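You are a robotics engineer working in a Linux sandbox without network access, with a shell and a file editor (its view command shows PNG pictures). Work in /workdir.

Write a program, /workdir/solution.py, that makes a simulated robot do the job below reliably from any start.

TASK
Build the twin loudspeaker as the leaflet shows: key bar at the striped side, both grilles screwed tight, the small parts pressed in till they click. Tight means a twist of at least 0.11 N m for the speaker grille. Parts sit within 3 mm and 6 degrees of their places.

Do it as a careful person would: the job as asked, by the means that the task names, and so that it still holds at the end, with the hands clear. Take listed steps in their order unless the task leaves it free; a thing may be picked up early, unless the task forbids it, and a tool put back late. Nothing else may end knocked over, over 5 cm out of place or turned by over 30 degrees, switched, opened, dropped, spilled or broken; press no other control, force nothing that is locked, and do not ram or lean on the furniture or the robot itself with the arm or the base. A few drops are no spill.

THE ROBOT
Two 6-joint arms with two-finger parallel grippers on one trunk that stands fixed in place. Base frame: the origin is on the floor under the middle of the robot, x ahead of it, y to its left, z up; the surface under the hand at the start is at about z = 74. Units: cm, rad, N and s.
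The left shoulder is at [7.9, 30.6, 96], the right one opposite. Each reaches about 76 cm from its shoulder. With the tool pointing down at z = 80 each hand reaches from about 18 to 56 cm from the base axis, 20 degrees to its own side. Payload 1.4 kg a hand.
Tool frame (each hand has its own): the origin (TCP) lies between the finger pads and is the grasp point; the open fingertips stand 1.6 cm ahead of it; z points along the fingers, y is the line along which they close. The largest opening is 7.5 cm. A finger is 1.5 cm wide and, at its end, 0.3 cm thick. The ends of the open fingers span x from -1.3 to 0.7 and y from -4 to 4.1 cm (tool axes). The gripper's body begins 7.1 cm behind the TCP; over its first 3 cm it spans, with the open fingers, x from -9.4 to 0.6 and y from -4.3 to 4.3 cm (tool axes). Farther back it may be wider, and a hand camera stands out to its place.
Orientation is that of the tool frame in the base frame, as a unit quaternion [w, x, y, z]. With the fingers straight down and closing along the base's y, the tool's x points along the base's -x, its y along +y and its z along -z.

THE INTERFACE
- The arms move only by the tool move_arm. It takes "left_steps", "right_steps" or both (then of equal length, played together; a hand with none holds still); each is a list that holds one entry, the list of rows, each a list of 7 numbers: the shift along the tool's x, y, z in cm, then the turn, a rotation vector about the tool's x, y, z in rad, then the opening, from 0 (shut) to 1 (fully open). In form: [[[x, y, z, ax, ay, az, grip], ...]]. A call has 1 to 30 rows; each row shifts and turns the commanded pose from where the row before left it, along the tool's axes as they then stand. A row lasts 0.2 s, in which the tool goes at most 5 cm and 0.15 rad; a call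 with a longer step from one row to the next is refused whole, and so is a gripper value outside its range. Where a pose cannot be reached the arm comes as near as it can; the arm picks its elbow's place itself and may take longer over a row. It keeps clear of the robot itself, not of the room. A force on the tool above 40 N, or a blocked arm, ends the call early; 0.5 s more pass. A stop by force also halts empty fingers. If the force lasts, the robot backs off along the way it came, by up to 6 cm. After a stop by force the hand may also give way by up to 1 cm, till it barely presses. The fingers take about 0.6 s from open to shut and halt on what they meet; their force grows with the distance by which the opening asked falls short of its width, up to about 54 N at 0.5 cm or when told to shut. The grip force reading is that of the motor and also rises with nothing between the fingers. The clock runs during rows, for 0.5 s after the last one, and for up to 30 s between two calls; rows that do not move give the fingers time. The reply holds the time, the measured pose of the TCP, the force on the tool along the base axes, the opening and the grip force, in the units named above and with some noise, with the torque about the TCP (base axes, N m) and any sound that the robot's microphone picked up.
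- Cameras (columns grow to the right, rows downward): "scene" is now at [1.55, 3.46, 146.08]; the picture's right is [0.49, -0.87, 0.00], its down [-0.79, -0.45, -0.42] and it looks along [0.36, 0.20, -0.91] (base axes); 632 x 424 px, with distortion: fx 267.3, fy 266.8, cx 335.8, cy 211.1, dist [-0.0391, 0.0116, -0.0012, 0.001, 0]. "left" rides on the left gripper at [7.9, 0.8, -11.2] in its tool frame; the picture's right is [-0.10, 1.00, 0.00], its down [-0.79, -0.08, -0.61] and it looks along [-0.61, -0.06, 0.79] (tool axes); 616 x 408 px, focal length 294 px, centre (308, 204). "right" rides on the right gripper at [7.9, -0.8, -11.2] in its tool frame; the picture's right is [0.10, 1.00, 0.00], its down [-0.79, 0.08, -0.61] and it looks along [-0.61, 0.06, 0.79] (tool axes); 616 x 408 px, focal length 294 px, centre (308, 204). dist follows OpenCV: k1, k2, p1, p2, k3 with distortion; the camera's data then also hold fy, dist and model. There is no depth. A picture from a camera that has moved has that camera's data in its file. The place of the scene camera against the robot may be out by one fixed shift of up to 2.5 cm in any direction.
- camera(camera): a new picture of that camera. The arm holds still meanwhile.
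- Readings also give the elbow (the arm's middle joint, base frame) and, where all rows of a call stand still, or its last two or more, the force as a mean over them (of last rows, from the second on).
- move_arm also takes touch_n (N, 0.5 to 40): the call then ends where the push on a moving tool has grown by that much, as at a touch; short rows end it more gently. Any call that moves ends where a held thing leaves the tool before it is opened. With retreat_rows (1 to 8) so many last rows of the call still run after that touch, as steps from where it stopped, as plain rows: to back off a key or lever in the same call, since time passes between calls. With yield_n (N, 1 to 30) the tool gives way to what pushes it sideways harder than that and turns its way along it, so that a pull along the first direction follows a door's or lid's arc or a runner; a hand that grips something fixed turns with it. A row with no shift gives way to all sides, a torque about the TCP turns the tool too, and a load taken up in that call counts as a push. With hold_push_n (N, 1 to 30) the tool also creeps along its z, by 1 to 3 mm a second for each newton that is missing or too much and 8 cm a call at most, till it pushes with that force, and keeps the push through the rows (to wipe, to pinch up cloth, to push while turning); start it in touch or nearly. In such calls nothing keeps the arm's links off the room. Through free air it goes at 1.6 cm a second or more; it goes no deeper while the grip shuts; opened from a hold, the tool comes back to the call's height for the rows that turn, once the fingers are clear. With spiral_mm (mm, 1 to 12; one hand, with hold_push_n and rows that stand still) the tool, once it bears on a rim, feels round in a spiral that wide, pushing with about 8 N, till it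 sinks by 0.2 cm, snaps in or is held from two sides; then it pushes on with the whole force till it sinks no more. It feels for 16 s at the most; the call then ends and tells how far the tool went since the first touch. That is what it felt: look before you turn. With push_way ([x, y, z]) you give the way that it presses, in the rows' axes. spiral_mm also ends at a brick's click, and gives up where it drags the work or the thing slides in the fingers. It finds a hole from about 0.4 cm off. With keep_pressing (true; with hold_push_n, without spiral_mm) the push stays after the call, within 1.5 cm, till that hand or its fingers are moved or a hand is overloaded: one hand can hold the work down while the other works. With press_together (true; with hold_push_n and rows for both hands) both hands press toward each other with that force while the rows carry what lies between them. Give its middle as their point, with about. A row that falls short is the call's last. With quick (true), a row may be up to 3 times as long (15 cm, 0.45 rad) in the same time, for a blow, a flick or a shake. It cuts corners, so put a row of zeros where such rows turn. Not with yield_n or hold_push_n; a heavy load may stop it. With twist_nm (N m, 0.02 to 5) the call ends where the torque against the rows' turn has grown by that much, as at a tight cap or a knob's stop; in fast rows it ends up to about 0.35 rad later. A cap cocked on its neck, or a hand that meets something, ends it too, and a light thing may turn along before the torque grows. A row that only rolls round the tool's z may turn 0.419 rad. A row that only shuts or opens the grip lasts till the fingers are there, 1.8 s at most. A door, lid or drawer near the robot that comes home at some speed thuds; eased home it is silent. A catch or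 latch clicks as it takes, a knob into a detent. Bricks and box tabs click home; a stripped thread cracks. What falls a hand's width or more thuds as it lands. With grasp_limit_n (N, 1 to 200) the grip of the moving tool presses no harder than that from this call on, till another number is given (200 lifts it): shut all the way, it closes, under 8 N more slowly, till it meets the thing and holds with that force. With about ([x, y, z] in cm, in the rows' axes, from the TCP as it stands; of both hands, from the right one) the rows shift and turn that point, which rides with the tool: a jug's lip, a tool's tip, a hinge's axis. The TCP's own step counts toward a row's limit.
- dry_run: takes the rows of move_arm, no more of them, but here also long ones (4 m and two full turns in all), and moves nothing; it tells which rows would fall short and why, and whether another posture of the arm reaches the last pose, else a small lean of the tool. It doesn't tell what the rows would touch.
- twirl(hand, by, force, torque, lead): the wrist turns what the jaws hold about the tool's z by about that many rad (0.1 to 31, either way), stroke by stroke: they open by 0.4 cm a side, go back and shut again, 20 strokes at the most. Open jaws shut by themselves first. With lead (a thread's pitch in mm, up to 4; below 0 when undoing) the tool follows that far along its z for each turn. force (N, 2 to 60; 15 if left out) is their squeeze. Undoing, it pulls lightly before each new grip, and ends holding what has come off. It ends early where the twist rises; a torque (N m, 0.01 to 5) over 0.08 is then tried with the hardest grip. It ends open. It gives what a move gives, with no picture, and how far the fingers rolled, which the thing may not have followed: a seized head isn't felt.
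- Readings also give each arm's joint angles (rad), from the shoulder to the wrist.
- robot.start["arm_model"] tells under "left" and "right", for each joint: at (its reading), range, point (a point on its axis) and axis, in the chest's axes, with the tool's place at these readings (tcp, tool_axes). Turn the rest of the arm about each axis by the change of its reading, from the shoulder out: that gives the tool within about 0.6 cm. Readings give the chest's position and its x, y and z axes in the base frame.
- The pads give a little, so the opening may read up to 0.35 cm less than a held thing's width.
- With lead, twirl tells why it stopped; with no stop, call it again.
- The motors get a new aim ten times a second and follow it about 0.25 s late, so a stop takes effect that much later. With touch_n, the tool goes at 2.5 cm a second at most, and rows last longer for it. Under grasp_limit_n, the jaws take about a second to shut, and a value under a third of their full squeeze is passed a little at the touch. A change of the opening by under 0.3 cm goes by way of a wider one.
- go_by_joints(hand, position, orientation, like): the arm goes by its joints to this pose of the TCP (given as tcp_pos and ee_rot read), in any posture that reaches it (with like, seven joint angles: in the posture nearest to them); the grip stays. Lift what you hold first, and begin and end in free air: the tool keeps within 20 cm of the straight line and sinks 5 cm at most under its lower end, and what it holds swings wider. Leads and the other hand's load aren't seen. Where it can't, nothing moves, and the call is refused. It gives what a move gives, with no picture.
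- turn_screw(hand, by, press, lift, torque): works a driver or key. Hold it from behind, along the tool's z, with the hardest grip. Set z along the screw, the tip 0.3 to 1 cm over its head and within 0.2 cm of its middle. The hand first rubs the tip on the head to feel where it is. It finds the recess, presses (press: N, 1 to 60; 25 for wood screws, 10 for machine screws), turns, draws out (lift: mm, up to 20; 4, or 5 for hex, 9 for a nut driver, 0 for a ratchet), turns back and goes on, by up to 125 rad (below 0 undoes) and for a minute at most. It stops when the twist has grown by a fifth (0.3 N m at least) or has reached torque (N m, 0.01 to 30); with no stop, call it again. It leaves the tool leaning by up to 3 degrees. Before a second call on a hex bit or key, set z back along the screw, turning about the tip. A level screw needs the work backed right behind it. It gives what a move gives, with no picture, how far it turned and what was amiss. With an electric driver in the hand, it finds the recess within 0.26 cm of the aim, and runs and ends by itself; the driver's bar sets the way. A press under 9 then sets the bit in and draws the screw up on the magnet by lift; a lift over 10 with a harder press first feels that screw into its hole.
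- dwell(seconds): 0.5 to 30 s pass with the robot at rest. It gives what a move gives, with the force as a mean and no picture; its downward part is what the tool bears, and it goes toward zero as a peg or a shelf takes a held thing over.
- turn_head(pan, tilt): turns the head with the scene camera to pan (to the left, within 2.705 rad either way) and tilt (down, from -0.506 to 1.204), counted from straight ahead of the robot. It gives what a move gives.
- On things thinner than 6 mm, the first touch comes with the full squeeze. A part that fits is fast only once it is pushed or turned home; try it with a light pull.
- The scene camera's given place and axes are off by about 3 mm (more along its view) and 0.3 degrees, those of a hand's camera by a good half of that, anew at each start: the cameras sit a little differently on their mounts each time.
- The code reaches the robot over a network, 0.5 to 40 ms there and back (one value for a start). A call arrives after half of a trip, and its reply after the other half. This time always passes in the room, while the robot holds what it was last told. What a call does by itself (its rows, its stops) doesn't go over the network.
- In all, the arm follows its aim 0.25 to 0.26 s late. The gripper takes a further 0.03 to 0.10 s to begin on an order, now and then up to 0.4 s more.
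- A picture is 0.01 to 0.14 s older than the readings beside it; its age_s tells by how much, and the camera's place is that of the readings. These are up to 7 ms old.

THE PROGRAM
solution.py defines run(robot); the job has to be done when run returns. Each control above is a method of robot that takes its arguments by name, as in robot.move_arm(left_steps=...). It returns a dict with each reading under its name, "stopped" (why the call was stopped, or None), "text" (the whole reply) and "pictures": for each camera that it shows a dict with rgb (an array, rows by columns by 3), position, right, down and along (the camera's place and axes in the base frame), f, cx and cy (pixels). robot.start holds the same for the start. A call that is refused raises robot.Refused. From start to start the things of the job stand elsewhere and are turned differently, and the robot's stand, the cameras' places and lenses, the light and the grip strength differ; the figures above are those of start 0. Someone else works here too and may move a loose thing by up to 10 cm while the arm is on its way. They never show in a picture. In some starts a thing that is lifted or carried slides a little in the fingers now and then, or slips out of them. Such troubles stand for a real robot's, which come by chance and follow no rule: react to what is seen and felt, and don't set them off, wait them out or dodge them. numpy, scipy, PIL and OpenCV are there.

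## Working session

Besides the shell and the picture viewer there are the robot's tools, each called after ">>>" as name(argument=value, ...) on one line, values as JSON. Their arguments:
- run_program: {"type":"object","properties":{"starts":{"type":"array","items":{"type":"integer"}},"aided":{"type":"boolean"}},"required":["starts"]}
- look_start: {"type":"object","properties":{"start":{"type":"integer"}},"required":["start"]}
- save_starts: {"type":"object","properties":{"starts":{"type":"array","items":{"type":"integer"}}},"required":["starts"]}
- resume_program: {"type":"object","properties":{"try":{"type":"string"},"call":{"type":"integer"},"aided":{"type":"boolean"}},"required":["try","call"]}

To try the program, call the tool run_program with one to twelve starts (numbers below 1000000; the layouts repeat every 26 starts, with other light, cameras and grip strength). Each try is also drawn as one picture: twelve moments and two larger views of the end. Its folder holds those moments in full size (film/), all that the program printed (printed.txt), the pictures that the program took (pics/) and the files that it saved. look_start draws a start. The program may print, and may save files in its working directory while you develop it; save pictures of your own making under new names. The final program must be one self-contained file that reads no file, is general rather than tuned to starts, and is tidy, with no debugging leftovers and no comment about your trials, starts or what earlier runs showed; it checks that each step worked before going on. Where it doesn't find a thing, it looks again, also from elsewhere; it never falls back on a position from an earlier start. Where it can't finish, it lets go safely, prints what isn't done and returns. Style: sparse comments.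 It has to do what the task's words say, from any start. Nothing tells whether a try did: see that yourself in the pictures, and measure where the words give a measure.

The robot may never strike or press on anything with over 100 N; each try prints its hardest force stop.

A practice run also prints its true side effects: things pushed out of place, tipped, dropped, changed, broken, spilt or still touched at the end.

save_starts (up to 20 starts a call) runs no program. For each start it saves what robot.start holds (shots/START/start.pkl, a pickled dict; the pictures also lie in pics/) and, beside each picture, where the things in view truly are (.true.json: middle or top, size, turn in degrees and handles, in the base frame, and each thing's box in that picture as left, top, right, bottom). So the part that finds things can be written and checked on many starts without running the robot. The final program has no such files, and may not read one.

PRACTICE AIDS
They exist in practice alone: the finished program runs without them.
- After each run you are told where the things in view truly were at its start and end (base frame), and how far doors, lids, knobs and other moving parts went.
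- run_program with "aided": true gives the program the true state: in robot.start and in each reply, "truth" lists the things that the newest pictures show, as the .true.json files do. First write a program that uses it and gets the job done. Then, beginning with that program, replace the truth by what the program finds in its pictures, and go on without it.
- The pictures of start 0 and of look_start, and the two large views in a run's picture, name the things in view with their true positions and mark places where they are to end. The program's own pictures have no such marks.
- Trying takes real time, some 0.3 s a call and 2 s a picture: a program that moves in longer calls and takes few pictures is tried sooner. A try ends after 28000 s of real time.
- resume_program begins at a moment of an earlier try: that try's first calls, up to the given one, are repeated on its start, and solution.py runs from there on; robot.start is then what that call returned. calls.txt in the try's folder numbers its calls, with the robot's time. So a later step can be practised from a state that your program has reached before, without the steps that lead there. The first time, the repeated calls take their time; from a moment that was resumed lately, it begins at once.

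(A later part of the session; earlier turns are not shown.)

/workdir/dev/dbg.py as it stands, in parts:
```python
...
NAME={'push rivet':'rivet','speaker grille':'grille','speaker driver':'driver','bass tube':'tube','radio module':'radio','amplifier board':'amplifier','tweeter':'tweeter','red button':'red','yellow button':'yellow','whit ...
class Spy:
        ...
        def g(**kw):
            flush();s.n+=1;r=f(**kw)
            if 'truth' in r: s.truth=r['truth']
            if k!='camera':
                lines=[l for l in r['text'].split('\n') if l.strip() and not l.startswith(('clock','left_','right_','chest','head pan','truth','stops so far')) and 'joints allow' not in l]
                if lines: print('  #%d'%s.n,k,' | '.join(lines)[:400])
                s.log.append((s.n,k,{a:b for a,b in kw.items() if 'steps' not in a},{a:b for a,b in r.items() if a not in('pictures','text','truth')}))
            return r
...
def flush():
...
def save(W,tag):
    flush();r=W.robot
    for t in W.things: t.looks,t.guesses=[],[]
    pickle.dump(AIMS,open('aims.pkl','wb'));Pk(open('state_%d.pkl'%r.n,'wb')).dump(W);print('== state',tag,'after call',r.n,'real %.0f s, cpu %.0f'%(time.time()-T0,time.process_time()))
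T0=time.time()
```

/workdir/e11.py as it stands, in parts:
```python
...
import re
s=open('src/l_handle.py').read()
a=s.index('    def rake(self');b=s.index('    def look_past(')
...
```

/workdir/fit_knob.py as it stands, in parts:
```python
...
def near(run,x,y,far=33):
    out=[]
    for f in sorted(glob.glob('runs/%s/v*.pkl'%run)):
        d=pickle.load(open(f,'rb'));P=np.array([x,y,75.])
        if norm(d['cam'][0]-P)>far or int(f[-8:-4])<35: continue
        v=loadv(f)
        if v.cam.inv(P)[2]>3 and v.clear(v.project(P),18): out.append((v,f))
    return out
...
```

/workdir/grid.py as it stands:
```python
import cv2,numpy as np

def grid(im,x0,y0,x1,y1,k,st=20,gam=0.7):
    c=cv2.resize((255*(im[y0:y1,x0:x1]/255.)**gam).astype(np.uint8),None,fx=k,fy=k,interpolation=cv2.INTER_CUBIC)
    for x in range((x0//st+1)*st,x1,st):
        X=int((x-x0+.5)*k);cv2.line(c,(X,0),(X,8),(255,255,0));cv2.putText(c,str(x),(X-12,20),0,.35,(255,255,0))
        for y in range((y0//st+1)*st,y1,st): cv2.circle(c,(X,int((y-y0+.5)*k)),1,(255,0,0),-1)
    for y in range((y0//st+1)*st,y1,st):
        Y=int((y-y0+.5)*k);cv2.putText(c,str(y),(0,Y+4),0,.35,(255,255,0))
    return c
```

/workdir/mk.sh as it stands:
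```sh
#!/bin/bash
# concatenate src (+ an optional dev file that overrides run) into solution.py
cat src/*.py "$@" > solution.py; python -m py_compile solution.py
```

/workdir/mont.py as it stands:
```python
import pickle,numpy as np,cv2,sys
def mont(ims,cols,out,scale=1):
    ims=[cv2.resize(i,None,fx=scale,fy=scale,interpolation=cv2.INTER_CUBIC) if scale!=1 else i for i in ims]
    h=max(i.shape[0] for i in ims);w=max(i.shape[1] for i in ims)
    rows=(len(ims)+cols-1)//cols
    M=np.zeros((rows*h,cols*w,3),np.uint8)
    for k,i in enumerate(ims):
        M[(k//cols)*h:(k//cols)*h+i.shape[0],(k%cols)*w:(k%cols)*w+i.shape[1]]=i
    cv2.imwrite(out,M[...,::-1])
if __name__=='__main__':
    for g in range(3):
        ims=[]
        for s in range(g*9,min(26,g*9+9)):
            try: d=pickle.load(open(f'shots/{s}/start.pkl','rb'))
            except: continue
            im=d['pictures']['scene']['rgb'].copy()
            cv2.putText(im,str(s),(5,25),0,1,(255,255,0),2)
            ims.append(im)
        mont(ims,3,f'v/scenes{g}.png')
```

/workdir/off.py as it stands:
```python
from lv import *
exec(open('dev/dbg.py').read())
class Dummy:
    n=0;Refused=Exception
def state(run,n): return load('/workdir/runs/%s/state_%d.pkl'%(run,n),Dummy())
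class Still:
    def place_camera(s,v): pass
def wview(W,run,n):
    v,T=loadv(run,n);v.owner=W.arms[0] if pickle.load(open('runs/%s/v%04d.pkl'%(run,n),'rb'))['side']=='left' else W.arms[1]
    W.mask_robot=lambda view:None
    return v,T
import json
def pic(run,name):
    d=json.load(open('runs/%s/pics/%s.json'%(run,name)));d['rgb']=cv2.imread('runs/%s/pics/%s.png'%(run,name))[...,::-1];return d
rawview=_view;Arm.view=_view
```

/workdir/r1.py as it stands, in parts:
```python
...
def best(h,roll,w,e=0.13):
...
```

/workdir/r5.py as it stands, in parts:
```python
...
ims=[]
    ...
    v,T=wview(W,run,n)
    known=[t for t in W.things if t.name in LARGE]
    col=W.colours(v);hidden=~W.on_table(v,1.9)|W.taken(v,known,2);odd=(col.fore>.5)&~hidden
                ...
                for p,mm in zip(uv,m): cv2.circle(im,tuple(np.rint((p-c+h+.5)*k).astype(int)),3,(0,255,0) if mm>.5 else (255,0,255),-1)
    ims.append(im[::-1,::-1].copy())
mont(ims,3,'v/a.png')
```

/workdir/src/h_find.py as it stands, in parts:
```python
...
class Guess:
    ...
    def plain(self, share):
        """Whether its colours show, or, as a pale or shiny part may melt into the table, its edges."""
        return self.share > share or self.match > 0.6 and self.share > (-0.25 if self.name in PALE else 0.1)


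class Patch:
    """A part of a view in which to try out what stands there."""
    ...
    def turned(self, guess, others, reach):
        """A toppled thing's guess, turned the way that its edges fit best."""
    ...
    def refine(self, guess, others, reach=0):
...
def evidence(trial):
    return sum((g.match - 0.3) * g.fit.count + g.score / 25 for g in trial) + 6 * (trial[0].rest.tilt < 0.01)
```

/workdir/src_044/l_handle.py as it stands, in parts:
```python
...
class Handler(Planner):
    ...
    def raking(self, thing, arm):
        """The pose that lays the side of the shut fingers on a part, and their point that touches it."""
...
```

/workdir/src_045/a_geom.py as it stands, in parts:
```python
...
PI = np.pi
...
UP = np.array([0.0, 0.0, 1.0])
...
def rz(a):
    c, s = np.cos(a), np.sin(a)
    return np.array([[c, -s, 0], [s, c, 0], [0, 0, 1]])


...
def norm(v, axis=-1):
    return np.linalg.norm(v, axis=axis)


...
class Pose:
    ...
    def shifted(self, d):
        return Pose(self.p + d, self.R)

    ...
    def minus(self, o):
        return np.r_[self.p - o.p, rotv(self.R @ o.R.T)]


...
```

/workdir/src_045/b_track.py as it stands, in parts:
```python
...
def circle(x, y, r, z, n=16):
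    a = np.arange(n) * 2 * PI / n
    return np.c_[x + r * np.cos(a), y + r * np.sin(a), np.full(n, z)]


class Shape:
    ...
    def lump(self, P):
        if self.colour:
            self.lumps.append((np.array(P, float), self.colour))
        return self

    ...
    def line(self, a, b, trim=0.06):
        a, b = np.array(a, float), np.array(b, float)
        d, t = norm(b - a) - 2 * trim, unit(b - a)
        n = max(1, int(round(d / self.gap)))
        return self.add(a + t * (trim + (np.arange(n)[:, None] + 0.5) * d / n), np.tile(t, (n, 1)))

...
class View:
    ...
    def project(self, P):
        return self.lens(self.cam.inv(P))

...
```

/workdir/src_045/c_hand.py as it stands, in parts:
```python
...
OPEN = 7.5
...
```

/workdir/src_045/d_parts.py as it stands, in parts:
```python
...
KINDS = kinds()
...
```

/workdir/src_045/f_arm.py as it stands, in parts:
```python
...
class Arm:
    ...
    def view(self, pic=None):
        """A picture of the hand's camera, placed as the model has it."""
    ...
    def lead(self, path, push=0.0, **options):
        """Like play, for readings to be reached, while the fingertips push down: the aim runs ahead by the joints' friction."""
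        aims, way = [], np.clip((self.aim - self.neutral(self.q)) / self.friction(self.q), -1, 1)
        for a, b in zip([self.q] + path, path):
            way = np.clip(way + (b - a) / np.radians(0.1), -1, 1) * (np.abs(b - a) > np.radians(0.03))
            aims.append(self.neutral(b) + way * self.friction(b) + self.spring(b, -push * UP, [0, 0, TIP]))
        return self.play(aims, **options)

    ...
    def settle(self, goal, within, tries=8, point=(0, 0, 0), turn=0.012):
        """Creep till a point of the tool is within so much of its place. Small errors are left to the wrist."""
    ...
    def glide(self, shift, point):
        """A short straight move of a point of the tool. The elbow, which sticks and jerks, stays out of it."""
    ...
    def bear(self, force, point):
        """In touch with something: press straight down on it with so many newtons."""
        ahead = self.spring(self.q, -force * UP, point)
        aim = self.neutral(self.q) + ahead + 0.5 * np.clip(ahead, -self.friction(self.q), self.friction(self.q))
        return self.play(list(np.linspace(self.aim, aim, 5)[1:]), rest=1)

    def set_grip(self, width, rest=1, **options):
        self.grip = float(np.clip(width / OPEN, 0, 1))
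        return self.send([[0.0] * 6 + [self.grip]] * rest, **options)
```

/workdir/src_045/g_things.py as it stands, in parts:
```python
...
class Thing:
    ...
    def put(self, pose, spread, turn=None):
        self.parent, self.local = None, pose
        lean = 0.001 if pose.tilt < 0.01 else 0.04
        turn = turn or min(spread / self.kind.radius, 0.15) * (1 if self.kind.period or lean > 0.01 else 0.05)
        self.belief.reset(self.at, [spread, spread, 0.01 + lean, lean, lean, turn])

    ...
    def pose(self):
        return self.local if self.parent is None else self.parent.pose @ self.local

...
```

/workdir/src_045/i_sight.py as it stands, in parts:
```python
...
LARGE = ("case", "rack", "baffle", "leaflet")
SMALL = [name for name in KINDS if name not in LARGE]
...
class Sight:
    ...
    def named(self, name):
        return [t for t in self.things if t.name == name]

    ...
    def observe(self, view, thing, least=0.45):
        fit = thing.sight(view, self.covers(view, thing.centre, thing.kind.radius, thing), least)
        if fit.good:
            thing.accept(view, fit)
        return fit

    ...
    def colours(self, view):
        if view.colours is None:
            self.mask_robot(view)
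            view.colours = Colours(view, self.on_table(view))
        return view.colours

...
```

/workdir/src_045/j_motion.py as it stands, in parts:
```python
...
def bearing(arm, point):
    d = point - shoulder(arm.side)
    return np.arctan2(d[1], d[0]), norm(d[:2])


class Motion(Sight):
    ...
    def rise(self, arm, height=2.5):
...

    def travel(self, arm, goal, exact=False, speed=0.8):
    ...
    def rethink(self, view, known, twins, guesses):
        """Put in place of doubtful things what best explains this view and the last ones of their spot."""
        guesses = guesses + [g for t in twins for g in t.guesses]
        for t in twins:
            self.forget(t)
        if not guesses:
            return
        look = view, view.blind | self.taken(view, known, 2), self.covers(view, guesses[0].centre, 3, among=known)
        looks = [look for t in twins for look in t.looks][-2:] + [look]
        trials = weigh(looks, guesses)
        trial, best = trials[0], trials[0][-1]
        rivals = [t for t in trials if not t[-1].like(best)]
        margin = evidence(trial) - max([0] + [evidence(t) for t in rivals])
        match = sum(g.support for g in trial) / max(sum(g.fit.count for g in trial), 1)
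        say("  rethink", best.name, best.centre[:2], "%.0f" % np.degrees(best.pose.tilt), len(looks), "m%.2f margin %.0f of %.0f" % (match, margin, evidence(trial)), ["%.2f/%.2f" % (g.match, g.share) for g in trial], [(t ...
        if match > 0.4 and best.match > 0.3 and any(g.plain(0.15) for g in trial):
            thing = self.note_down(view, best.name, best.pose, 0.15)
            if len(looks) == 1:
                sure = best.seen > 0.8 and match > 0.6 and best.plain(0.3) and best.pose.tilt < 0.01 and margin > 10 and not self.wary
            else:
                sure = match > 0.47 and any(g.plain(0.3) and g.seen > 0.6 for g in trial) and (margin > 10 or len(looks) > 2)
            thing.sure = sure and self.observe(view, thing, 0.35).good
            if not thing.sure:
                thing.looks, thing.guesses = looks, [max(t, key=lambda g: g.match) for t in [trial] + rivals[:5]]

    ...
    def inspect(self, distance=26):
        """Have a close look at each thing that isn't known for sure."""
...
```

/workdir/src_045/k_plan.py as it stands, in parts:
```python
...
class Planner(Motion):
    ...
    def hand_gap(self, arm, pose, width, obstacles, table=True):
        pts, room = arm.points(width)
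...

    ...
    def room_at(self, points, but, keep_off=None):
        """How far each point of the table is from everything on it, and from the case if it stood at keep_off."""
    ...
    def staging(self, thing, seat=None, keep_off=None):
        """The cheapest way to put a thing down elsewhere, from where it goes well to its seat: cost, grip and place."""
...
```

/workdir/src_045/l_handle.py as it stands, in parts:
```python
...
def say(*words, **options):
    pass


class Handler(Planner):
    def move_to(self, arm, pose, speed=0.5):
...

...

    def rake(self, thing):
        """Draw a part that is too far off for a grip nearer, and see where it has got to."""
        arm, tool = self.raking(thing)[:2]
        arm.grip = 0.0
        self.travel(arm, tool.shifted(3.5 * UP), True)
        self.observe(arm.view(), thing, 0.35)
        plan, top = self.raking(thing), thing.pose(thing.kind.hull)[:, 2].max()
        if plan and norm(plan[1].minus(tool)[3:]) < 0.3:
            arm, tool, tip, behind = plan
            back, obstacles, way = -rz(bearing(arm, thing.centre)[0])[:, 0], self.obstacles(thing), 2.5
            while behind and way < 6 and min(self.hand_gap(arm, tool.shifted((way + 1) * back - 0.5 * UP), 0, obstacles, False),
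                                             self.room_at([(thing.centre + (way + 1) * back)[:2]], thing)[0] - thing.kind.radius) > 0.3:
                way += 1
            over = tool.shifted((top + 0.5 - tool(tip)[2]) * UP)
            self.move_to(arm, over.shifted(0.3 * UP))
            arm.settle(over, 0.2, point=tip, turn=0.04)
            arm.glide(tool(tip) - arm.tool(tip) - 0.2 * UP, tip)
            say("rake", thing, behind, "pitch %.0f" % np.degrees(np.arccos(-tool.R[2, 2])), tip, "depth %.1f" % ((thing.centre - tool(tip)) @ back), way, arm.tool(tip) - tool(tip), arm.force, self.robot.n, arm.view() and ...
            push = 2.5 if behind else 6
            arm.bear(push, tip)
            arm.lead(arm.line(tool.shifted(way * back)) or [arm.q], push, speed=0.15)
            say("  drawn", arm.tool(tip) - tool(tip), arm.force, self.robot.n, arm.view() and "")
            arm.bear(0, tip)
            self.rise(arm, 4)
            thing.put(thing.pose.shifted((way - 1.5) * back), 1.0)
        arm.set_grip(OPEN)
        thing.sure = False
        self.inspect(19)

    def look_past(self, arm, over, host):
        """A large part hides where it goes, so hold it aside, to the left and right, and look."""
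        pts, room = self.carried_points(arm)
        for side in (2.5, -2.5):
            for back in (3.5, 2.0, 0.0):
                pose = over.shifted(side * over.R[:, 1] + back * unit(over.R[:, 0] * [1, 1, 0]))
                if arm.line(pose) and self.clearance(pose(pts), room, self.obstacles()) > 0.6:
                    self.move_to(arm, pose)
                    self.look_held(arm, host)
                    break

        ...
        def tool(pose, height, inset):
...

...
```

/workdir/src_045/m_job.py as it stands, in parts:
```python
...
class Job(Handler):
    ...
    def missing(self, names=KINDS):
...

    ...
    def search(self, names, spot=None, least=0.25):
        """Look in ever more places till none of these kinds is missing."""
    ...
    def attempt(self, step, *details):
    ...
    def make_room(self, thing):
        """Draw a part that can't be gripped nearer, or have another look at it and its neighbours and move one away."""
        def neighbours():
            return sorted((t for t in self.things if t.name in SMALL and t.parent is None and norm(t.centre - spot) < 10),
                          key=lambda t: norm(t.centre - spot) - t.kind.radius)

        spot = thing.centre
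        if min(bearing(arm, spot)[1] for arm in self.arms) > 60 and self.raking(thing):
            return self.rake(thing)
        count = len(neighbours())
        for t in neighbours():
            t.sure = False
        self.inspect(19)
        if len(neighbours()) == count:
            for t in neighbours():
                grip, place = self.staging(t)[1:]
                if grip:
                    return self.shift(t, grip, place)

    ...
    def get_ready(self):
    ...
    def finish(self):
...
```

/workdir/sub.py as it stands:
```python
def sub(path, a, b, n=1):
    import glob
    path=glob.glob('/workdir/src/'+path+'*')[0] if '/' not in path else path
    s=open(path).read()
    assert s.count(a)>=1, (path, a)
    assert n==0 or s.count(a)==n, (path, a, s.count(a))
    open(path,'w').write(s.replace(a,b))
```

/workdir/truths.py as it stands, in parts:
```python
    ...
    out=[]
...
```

```bash
cd /workdir; python - <<'E'
import re
s=open('r5.py').read()
s=s.replace("known=[t for t in W.things if t.name in LARGE]","known=[t for t in W.things if t.name in LARGE];near=np.zeros_like(v.blind);cv2.circle(near.view(np.uint8),tuple(v.project(np.r_[spot,74.7]).astype(int)),40,1,-1);W.colours(v);v.blind=v.blind|~near;t0=time.time()")
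s=s.replace("    ims.append(","    print('   %.1fs'%(time.time()-t0));ims.append(").replace("133,141","133,147")
s=s.replace("ims=[]","""ims=[]
_r=Patch.refine
def rr(s,g,o,reach=0):
    h=_r(s,g,o,reach)
    if g.score==0 and h.name=='rivet': print('     turned',h.name,h.centre,'yaw %.0f tilt %.0f m%.2f sup %.0f share %.2f'%(np.degrees(h.pose.yaw),np.degrees(h.pose.tilt),h.match,h.support,h.share))
    return h
Patch.refine=rr""",1)
open('r5.py','w').write(s)
E
python r5.py
```

```text
[0, 74, 90, 180]
     turned rivet [63.84 -3.83 74.66] yaw -154 tilt 72 m0.41 sup 26 share -0.02
86 rivet [64.29 -3.45 74.71] yaw 132 tilt 89 m0.39 share 0.20 seen 1.00
   4.0s
     turned rivet [67.66 11.04 74.55] yaw 87 tilt 75 m0.56 sup 9 share 0.02
     turned rivet [64.38 -4.37 74.48] yaw 82 tilt 77 m0.51 sup 15 share -0.16
125 rivet [63.96 -3.66 74.62] yaw -167 tilt 77 m0.39 share 0.15 seen 1.00
   2.9s
     turned rivet [64.22 -3.89 74.76] yaw 54 tilt 67 m0.64 sup 32 share 0.07
129 rivet [64.22 -3.89 74.76] yaw 54 tilt 67 m0.64 share 0.07 seen 1.00
   1.2s
     turned rivet [64.29 -4.09 74.46] yaw 67 tilt 79 m0.59 sup 33 share -0.13
   1.6s
     turned rivet [63.87 -3.81 74.54] yaw -167 tilt 78 m0.28 sup 10 share 0.02
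133 rivet [64.26 -3.64 74.65] yaw 141 tilt 74 m0.44 share 0.22 seen 1.00
   1.4s
     turned rivet [63.31 -4.54 74.44] yaw 7 tilt 76 m0.56 sup 11 share -0.24
   2.2s
```

```bash
cd /workdir; python - <<'E'
from sub import sub
sub('d_','lump(np.r_[circle(0, 0, 0.25, 0), circle(0, 0, 0.25, z0)])','lump(np.r_[circle(0, 0, 0.17, 0), circle(0, 0, 0.25, 0.25), circle(0, 0, 0.25, z0)])')
sub('h_','''        """A toppled thing's guess, turned the way that its edges fit best."""''','''        """Like refine, for a toppled thing that may lie any way round."""''')
sub('h_','''.max() * w.sum() ** 0.5 if''','''.max() if''')
sub('h_','''np.arange(14) * PI / 7]
        return Guess(guess.name, max(poses, key=score), 0, 0)
''','''np.arange(16) * PI / 8]
        return max((self.refine(Guess(guess.name, pose, 0, 0), others, reach) for pose in sorted(poses, key=score)[-3:]), key=lambda g: g.match)
''')
sub('h_','''            patch, reach = patches[key[0]], int(0.8 * scale)
            guess = rests[key] = patch.refine(patch.turned(rests[key], others, reach) if 0.3 < key[1] < 1.45 else rests[key], others, reach)
''','''            search = Patch.turned if 0.3 < key[1] < 1.45 and key[0] != "knob" and area > 0.25 else Patch.refine
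            guess = rests[key] = search(patches[key[0]], rests[key], others, int(0.9 * scale))
''')
E
python r5.py; python -c "
from lib import *
for k in ('rivet','white','knob','radio','driver','tube','tweeter'): print(k,[round(np.degrees(np.arccos(R[2,2]))) for R in KINDS[k].rests])"; grep -h -o "('[a-z ]*', [0-9]*, [0-9.]*)" <(python truths.py) | sort | uniq -c
```

```text
[0, 70, 180]
     turned rivet [64.15 -3.66 74.75] yaw 63 tilt 69 m0.69 sup 40 share 0.15
     turned rivet [63.97 -3.81 74.56] yaw -155 tilt 71 m0.43 sup 26 share -0.03
     turned rivet [64.3  -3.66 74.73] yaw 54 tilt 63 m0.67 sup 47 share 0.20
     turned rivet [63.73 -4.54 74.86] yaw -171 tilt 64 m0.34 sup 21 share -0.04
     turned rivet [62.95 -5.41 74.64] yaw 101 tilt 69 m0.45 sup 15 share -0.22
     turned rivet [62.69 -5.97 74.54] yaw -86 tilt 72 m0.73 sup 4 share -0.05
86 rivet [64.15 -3.66 74.75] yaw 63 tilt 69 m0.69 share 0.15 seen 1.00
   4.7s
     turned rivet [67.68 11.32 74.5 ] yaw 82 tilt 71 m0.56 sup 8 share 0.01
     turned rivet [67.32 11.9  74.54] yaw -20 tilt 72 m0.72 sup 7 share -0.26
     turned rivet [67.23 11.93 74.54] yaw -2 tilt 72 m0.71 sup 7 share -0.26
     turned rivet [64.21 -4.17 74.61] yaw 61 tilt 70 m0.74 sup 25 share 0.01
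     turned rivet [64.16 -4.2  74.6 ] yaw 18 tilt 70 m0.50 sup 18 share -0.14
     turned rivet [64.34 -4.32 74.5 ] yaw 84 tilt 74 m0.49 sup 17 share -0.14
125 rivet [64.21 -4.17 74.61] yaw 61 tilt 70 m0.74 share 0.01 seen 0.96
   3.1s
     turned rivet [64.19 -3.8  74.57] yaw -32 tilt 71 m0.42 sup 14 share -0.28
     turned rivet [64.   -4.18 74.64] yaw 49 tilt 70 m0.68 sup 33 share -0.02
     turned rivet [64.05 -4.14 74.6 ] yaw 48 tilt 71 m0.65 sup 31 share -0.03
129 rivet [64.   -4.18 74.64] yaw 49 tilt 70 m0.68 share -0.02 seen 0.94
   1.1s
     turned rivet [63.77 -4.58 74.58] yaw 14 tilt 70 m0.46 sup 23 share -0.39
     turned rivet [64.26 -3.75 74.66] yaw 61 tilt 69 m0.65 sup 33 share 0.05
     turned rivet [64.3  -3.99 74.42] yaw 68 tilt 77 m0.55 sup 27 share -0.12
131 rivet [64.26 -3.75 74.66] yaw 61 tilt 69 m0.65 share 0.05 seen 1.00
   1.5s
     turned rivet [63.79 -3.51 74.53] yaw -57 tilt 72 m0.46 sup 15 share -0.12
     turned rivet [64.26 -3.7  74.63] yaw 62 tilt 69 m0.67 sup 24 share 0.17
     turned rivet [64.03 -4.12 74.57] yaw 37 tilt 70 m0.60 sup 25 share 0.02
133 rivet [64.26 -3.7  74.63] yaw 62 tilt 69 m0.67 share 0.17 seen 1.00
   1.4s
     turned rivet [64.23 -4.07 74.52] yaw 18 tilt 68 m0.44 sup 17 share -0.37
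     turned rivet [64.37 -3.66 74.53] yaw 108 tilt 72 m0.62 sup 20 share 0.01
     turned rivet [64.32 -3.78 74.56] yaw 112 tilt 70 m0.62 sup 20 share 0.01
     turned rivet [62.62 -6.66 74.45] yaw 149 tilt 72 m0.56 sup 6 share -0.04
     turned rivet [63.09 -5.89 74.6 ] yaw -179 tilt 71 m0.63 sup 12 share 0.22
     turned rivet [64.07 -4.7  74.86] yaw 153 tilt 68 m0.44 sup 18 share 0.15
147 rivet [64.37 -3.66 74.53] yaw 108 tilt 72 m0.62 share 0.01 seen 0.87
   4.6s
rivet [0, 70, 180]
white [0, 60, 90, 180]
knob [0, 44, 90, 180]
radio [0, 40, 106, 180, 38, 100, 180]
driver [0, 68, 180]
tube [0, 82, 180]
tweeter [0, 72, 164]
      1 ('radio module', 38, 74.9)
      1 ('tweeter', 3, 75.1)
```

```bash
cd /workdir; python - <<'E'
from sub import sub
sub('d_','circle(0, 0, 0.17, 0), circle(0, 0, 0.25, 0.25), circle(0, 0, 0.25, z0)','circle(0, 0, 0.18, 0), circle(0, 0, 0.26, z0)')
s=open('src/l_handle.py').read()
a=s.index('    def rake(self, thing):');b=s.index('    def look_past(')
s=s[:a]+'''    def rake(self, thing):
        """Draw a part that is too far off for a grip nearer, and see where it has got to."""
        plan = self.raking(thing)
        for _ in range(3):
            arm, hover = plan[:2]
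            arm.grip = 0.0
            self.travel(arm, hover.shifted(3.5 * UP), True)
            self.observe(arm.view(), thing, 0.35)
            plan = self.raking(thing)
            if plan is None:
                break
            if plan[0] is arm and norm(plan[1].minus(hover)[3:]) < 0.3:
                self.draw(thing, *plan)
                break
        arm.set_grip(OPEN)
        thing.sure = False
        self.inspect(19)

    def draw(self, thing, arm, tool, tip, behind):
        back, obstacles, way = -rz(bearing(arm, thing.centre)[0])[:, 0], self.obstacles(thing), 2.5
        while way < 6 and min(self.hand_gap(arm, tool.shifted((way + 1) * back - 0.5 * UP), 0, obstacles, False),
                              self.room_at([(thing.centre + (way + 1) * back)[:2]], thing)[0] - thing.kind.radius) > 0.3:
            way += 1
        over = tool.shifted((thing.pose(thing.kind.hull)[:, 2].max() + 0.5 - tool(tip)[2]) * UP)
        self.move_to(arm, over.shifted(0.3 * UP))
        arm.settle(over, 0.2, point=tip, turn=0.04)
        arm.glide(tool(tip) - arm.tool(tip) - 0.2 * UP, tip)
        say("rake", thing, behind, "pitch %.0f" % np.degrees(np.arccos(-tool.R[2, 2])), tip, "depth %.1f" % ((thing.centre - tool(tip)) @ back), way, arm.tool(tip) - tool(tip), arm.force, self.robot.n)
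        push = 2.5 if behind else 3.5
        arm.bear(push, tip)
        arm.lead(arm.line(tool.shifted(way * back)) or [arm.q], push, speed=0.15)
        say("  drawn", arm.tool(tip) - tool(tip), arm.force, self.robot.n)
        arm.bear(0, tip)
        self.rise(arm, 4)
        thing.put(thing.pose.shifted((way - 1.5 if behind else 0.4 * way) * back), 1.0)

'''+s[b:]
open('src/l_handle.py','w').write(s)
sub('m_','''            return self.rake(thing)
''','''            self.rake(thing)
            return self.search([thing.name], spot)
''')
sub('j_','''        if match > 0.4 and best.match > 0.3 and any(g.plain(0.15) for g in trial):
''','''        spare = self.wary and sum(t.sure for t in self.named(best.name)) >= KINDS[best.name].count
        if match > 0.4 and best.match > 0.3 and any(g.plain(0.15) for g in trial) and evidence(trial) > 17 * spare:
''')
E
cat > dev/t6.py <<'E'
def run(robot):
    robot=Spy(robot);W=Job(robot)
    def far(t): return min(bearing(a,t.centre)[1] for a in W.arms)
    def tell(name): print('TRUTH',[(u['name'][:8],u['centre'],u['yaw'],u.get('tilt',0)) for u in robot.truth if NAME.get(u['name'])==name])
    _rake,_shift,_draw=Job.rake,Job.shift,Job.draw
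    def rake(s,t): n=t.name;tell(n);_rake(s,t);tell(n);print('now',[(u,round(far(u),1),round(np.degrees(u.pose.tilt))) for u in s.named(n)]);save(s,'raked')
    def shift(s,t,*a): _shift(s,t,*a);tell(t.name)
    Job.rake,Job.shift=rake,shift
    _f=globals()['flush']
    def capped():
        _f()
        if time.time()-T0>840 and not getattr(W,'capped',0): W.capped=1;raise KeyboardInterrupt()
    globals()['flush']=capped
    try:
        W.get_ready();save(W,'inspected')
        F=[t for t in W.things if t.name in SMALL and far(t)>67.5];print('FAR',[(t,round(far(t),1)) for t in F])
        for t in sorted(F,key=lambda t:-far(t)):
            name,c=t.name,t.centre
            def bring():
                for i in range(7):
                    if W.missing([name]): W.search([name])
                    t=min(W.named(name),key=lambda u:norm(u.centre-c))
                    if far(t)<57 and t.pose.tilt<.1: return print('BROUGHT',t)
                    cost,g,p=W.staging(t)
                    if g: W.shift(t,g,p);c[:]=t.centre
                    else: W.make_room(t)
                    if t in W.things: c[:]=t.centre
            W.attempt(bring)
        W.finish();save(W,'end')
    except BaseException: traceback.print_exc();save(W,'failed')
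    flush()
E
./mk.sh dev/dbg.py dev/t6.py && python r5.py | grep -v turned && python -c "
from lib import *
for k in ('rivet','white','knob'): print(k,[round(np.degrees(np.arccos(R[2,2]))) for R in KINDS[k].rests])"; (timeout 200 python p1.py 4 12 | cut -c1-150)
```

```text
[0, 70, 180]
86 rivet [64.17 -3.67 74.76] yaw 63 tilt 69 m0.70 share 0.14 seen 1.00
   2.7s
125 rivet [64.19 -4.35 74.64] yaw 64 tilt 68 m0.60 share -0.04 seen 0.95
   2.6s
129 rivet [64.03 -4.18 74.65] yaw 49 tilt 71 m0.70 share -0.02 seen 0.94
   1.0s
   1.4s
133 rivet [64.24 -3.73 74.66] yaw 62 tilt 69 m0.67 share 0.17 seen 1.00
   1.2s
147 rivet [64.38 -3.68 74.54] yaw 108 tilt 71 m0.62 share 0.01 seen 0.88
   3.0s
rivet [0, 70, 180]
white [0, 60, 90, 180]
knob [0, 44, 90, 180]
===== 4 [case at 54.2, 14.9] 97.0
case to [30.  2. 74.] 97.33376756928728 [driver at 27.4, 10.7, driver at 27.3, -9.1] cost 8.2
shift driver at 27.4, 10.7 left pitch 10 [36. 26. 74.] tilt 0
shift driver at 27.3, -9.1 right pitch 10 [ 36. -34.  74.] tilt 0
shift case at 54.2, 14.9 left pitch 10 [30.  2. 74.] tilt 0
      open 2.0 cost 2.5 far 50.5
shift pad at 64.7, 36.6 left pitch 33 [50. 26. 74.] tilt 0
fit pad at 50.0, 26.0 left pitch -0 cost 0.4 short 0.0
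shift pad at 53.6, 69.3 left pitch 40 [46. 56. 74.] tilt 0
fit pad at 46.0, 56.0 left pitch -0 cost 0.6 short 0.0
   RAKE battery at 70.9, 53.4 far 69.0 pitch 52 [0.1 0.3 1.6] True
   RAKE battery at 67.1, 52.0 far 65.0 pitch 40 [ 0.1 -0.3  1.6] True
fit battery at 63.4, 50.7 left pitch 40 cost 5.1 short 0.0
   RAKE radio at 73.6, -3.9 far 72.4 pitch 60 [ 0.1 -0.3  1.6] True
shift radio at 69.8, -5.4 right pitch 52 [44.  6. 74.] tilt 0
shift baffle at 44.8, 41.5 left pitch 10 [43.5 42.1 74. ] tilt 0
shift rivet at 61.3, -0.2 left pitch 40 [46. 14. 74.] tilt 0
shift tweeter at 70.8, -18.2 right pitch 46 [46. 14. 74.] tilt 0
===== 12 [case at 54.7, 5.9] 107.0
case to [34. -6. 74.] -178.00000000000003 [driver at 29.7, -5.0] cost 6.3
shift driver at 29.7, -5.0 left pitch 10 [30. 18. 74.] tilt 0
shift case at 54.7, 5.9 left pitch 10 [34. -6. 74.] tilt 0
      open 2.0 cost 2.5 far 54.3
fit pad at 51.6, 23.0 left pitch 33 cost 1.4 short 0.0
fit pad at 41.5, 16.5 left pitch 33 cost 1.6 short 0.0
fit battery at 35.7, 7.5 left pitch 10 cost 0.2 short 0.0
   RAKE radio at 77.7, -34.1 far 71.8 pitch 60 [0.1 0.3 1.6] True
   RAKE radio at 73.7, -33.9 far 67.8 pitch 43 [0.1 0.3 1.6] True
shift radio at 69.7, -33.6 right pitch 46 [ 54. -22.  74.] tilt 0
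      open 4.2 cost 2.1 far 32.2
shift rivet at 62.0, -11.0 right pitch 26 [ 48. -20.  74.] tilt 0
shift rivet at 65.0, -18.7 right pitch 33 [ 48. -20.  74.] tilt 0
```

```bash
cd /workdir; python - <<'E'
from sub import sub
sub('d_','circle(0, 0, 0.26, z0)','circle(0, 0, 0.25, z0)')
E
./mk.sh dev/dbg.py dev/t6.py && python -c "
from lib import *
for k in ('rivet','white','knob'): print(k,[round(np.degrees(np.arccos(R[2,2]))) for R in KINDS[k].rests])"
```

```text
rivet [0, 70, 90, 180]
white [0, 60, 90, 180]
knob [0, 44, 90, 180]
```

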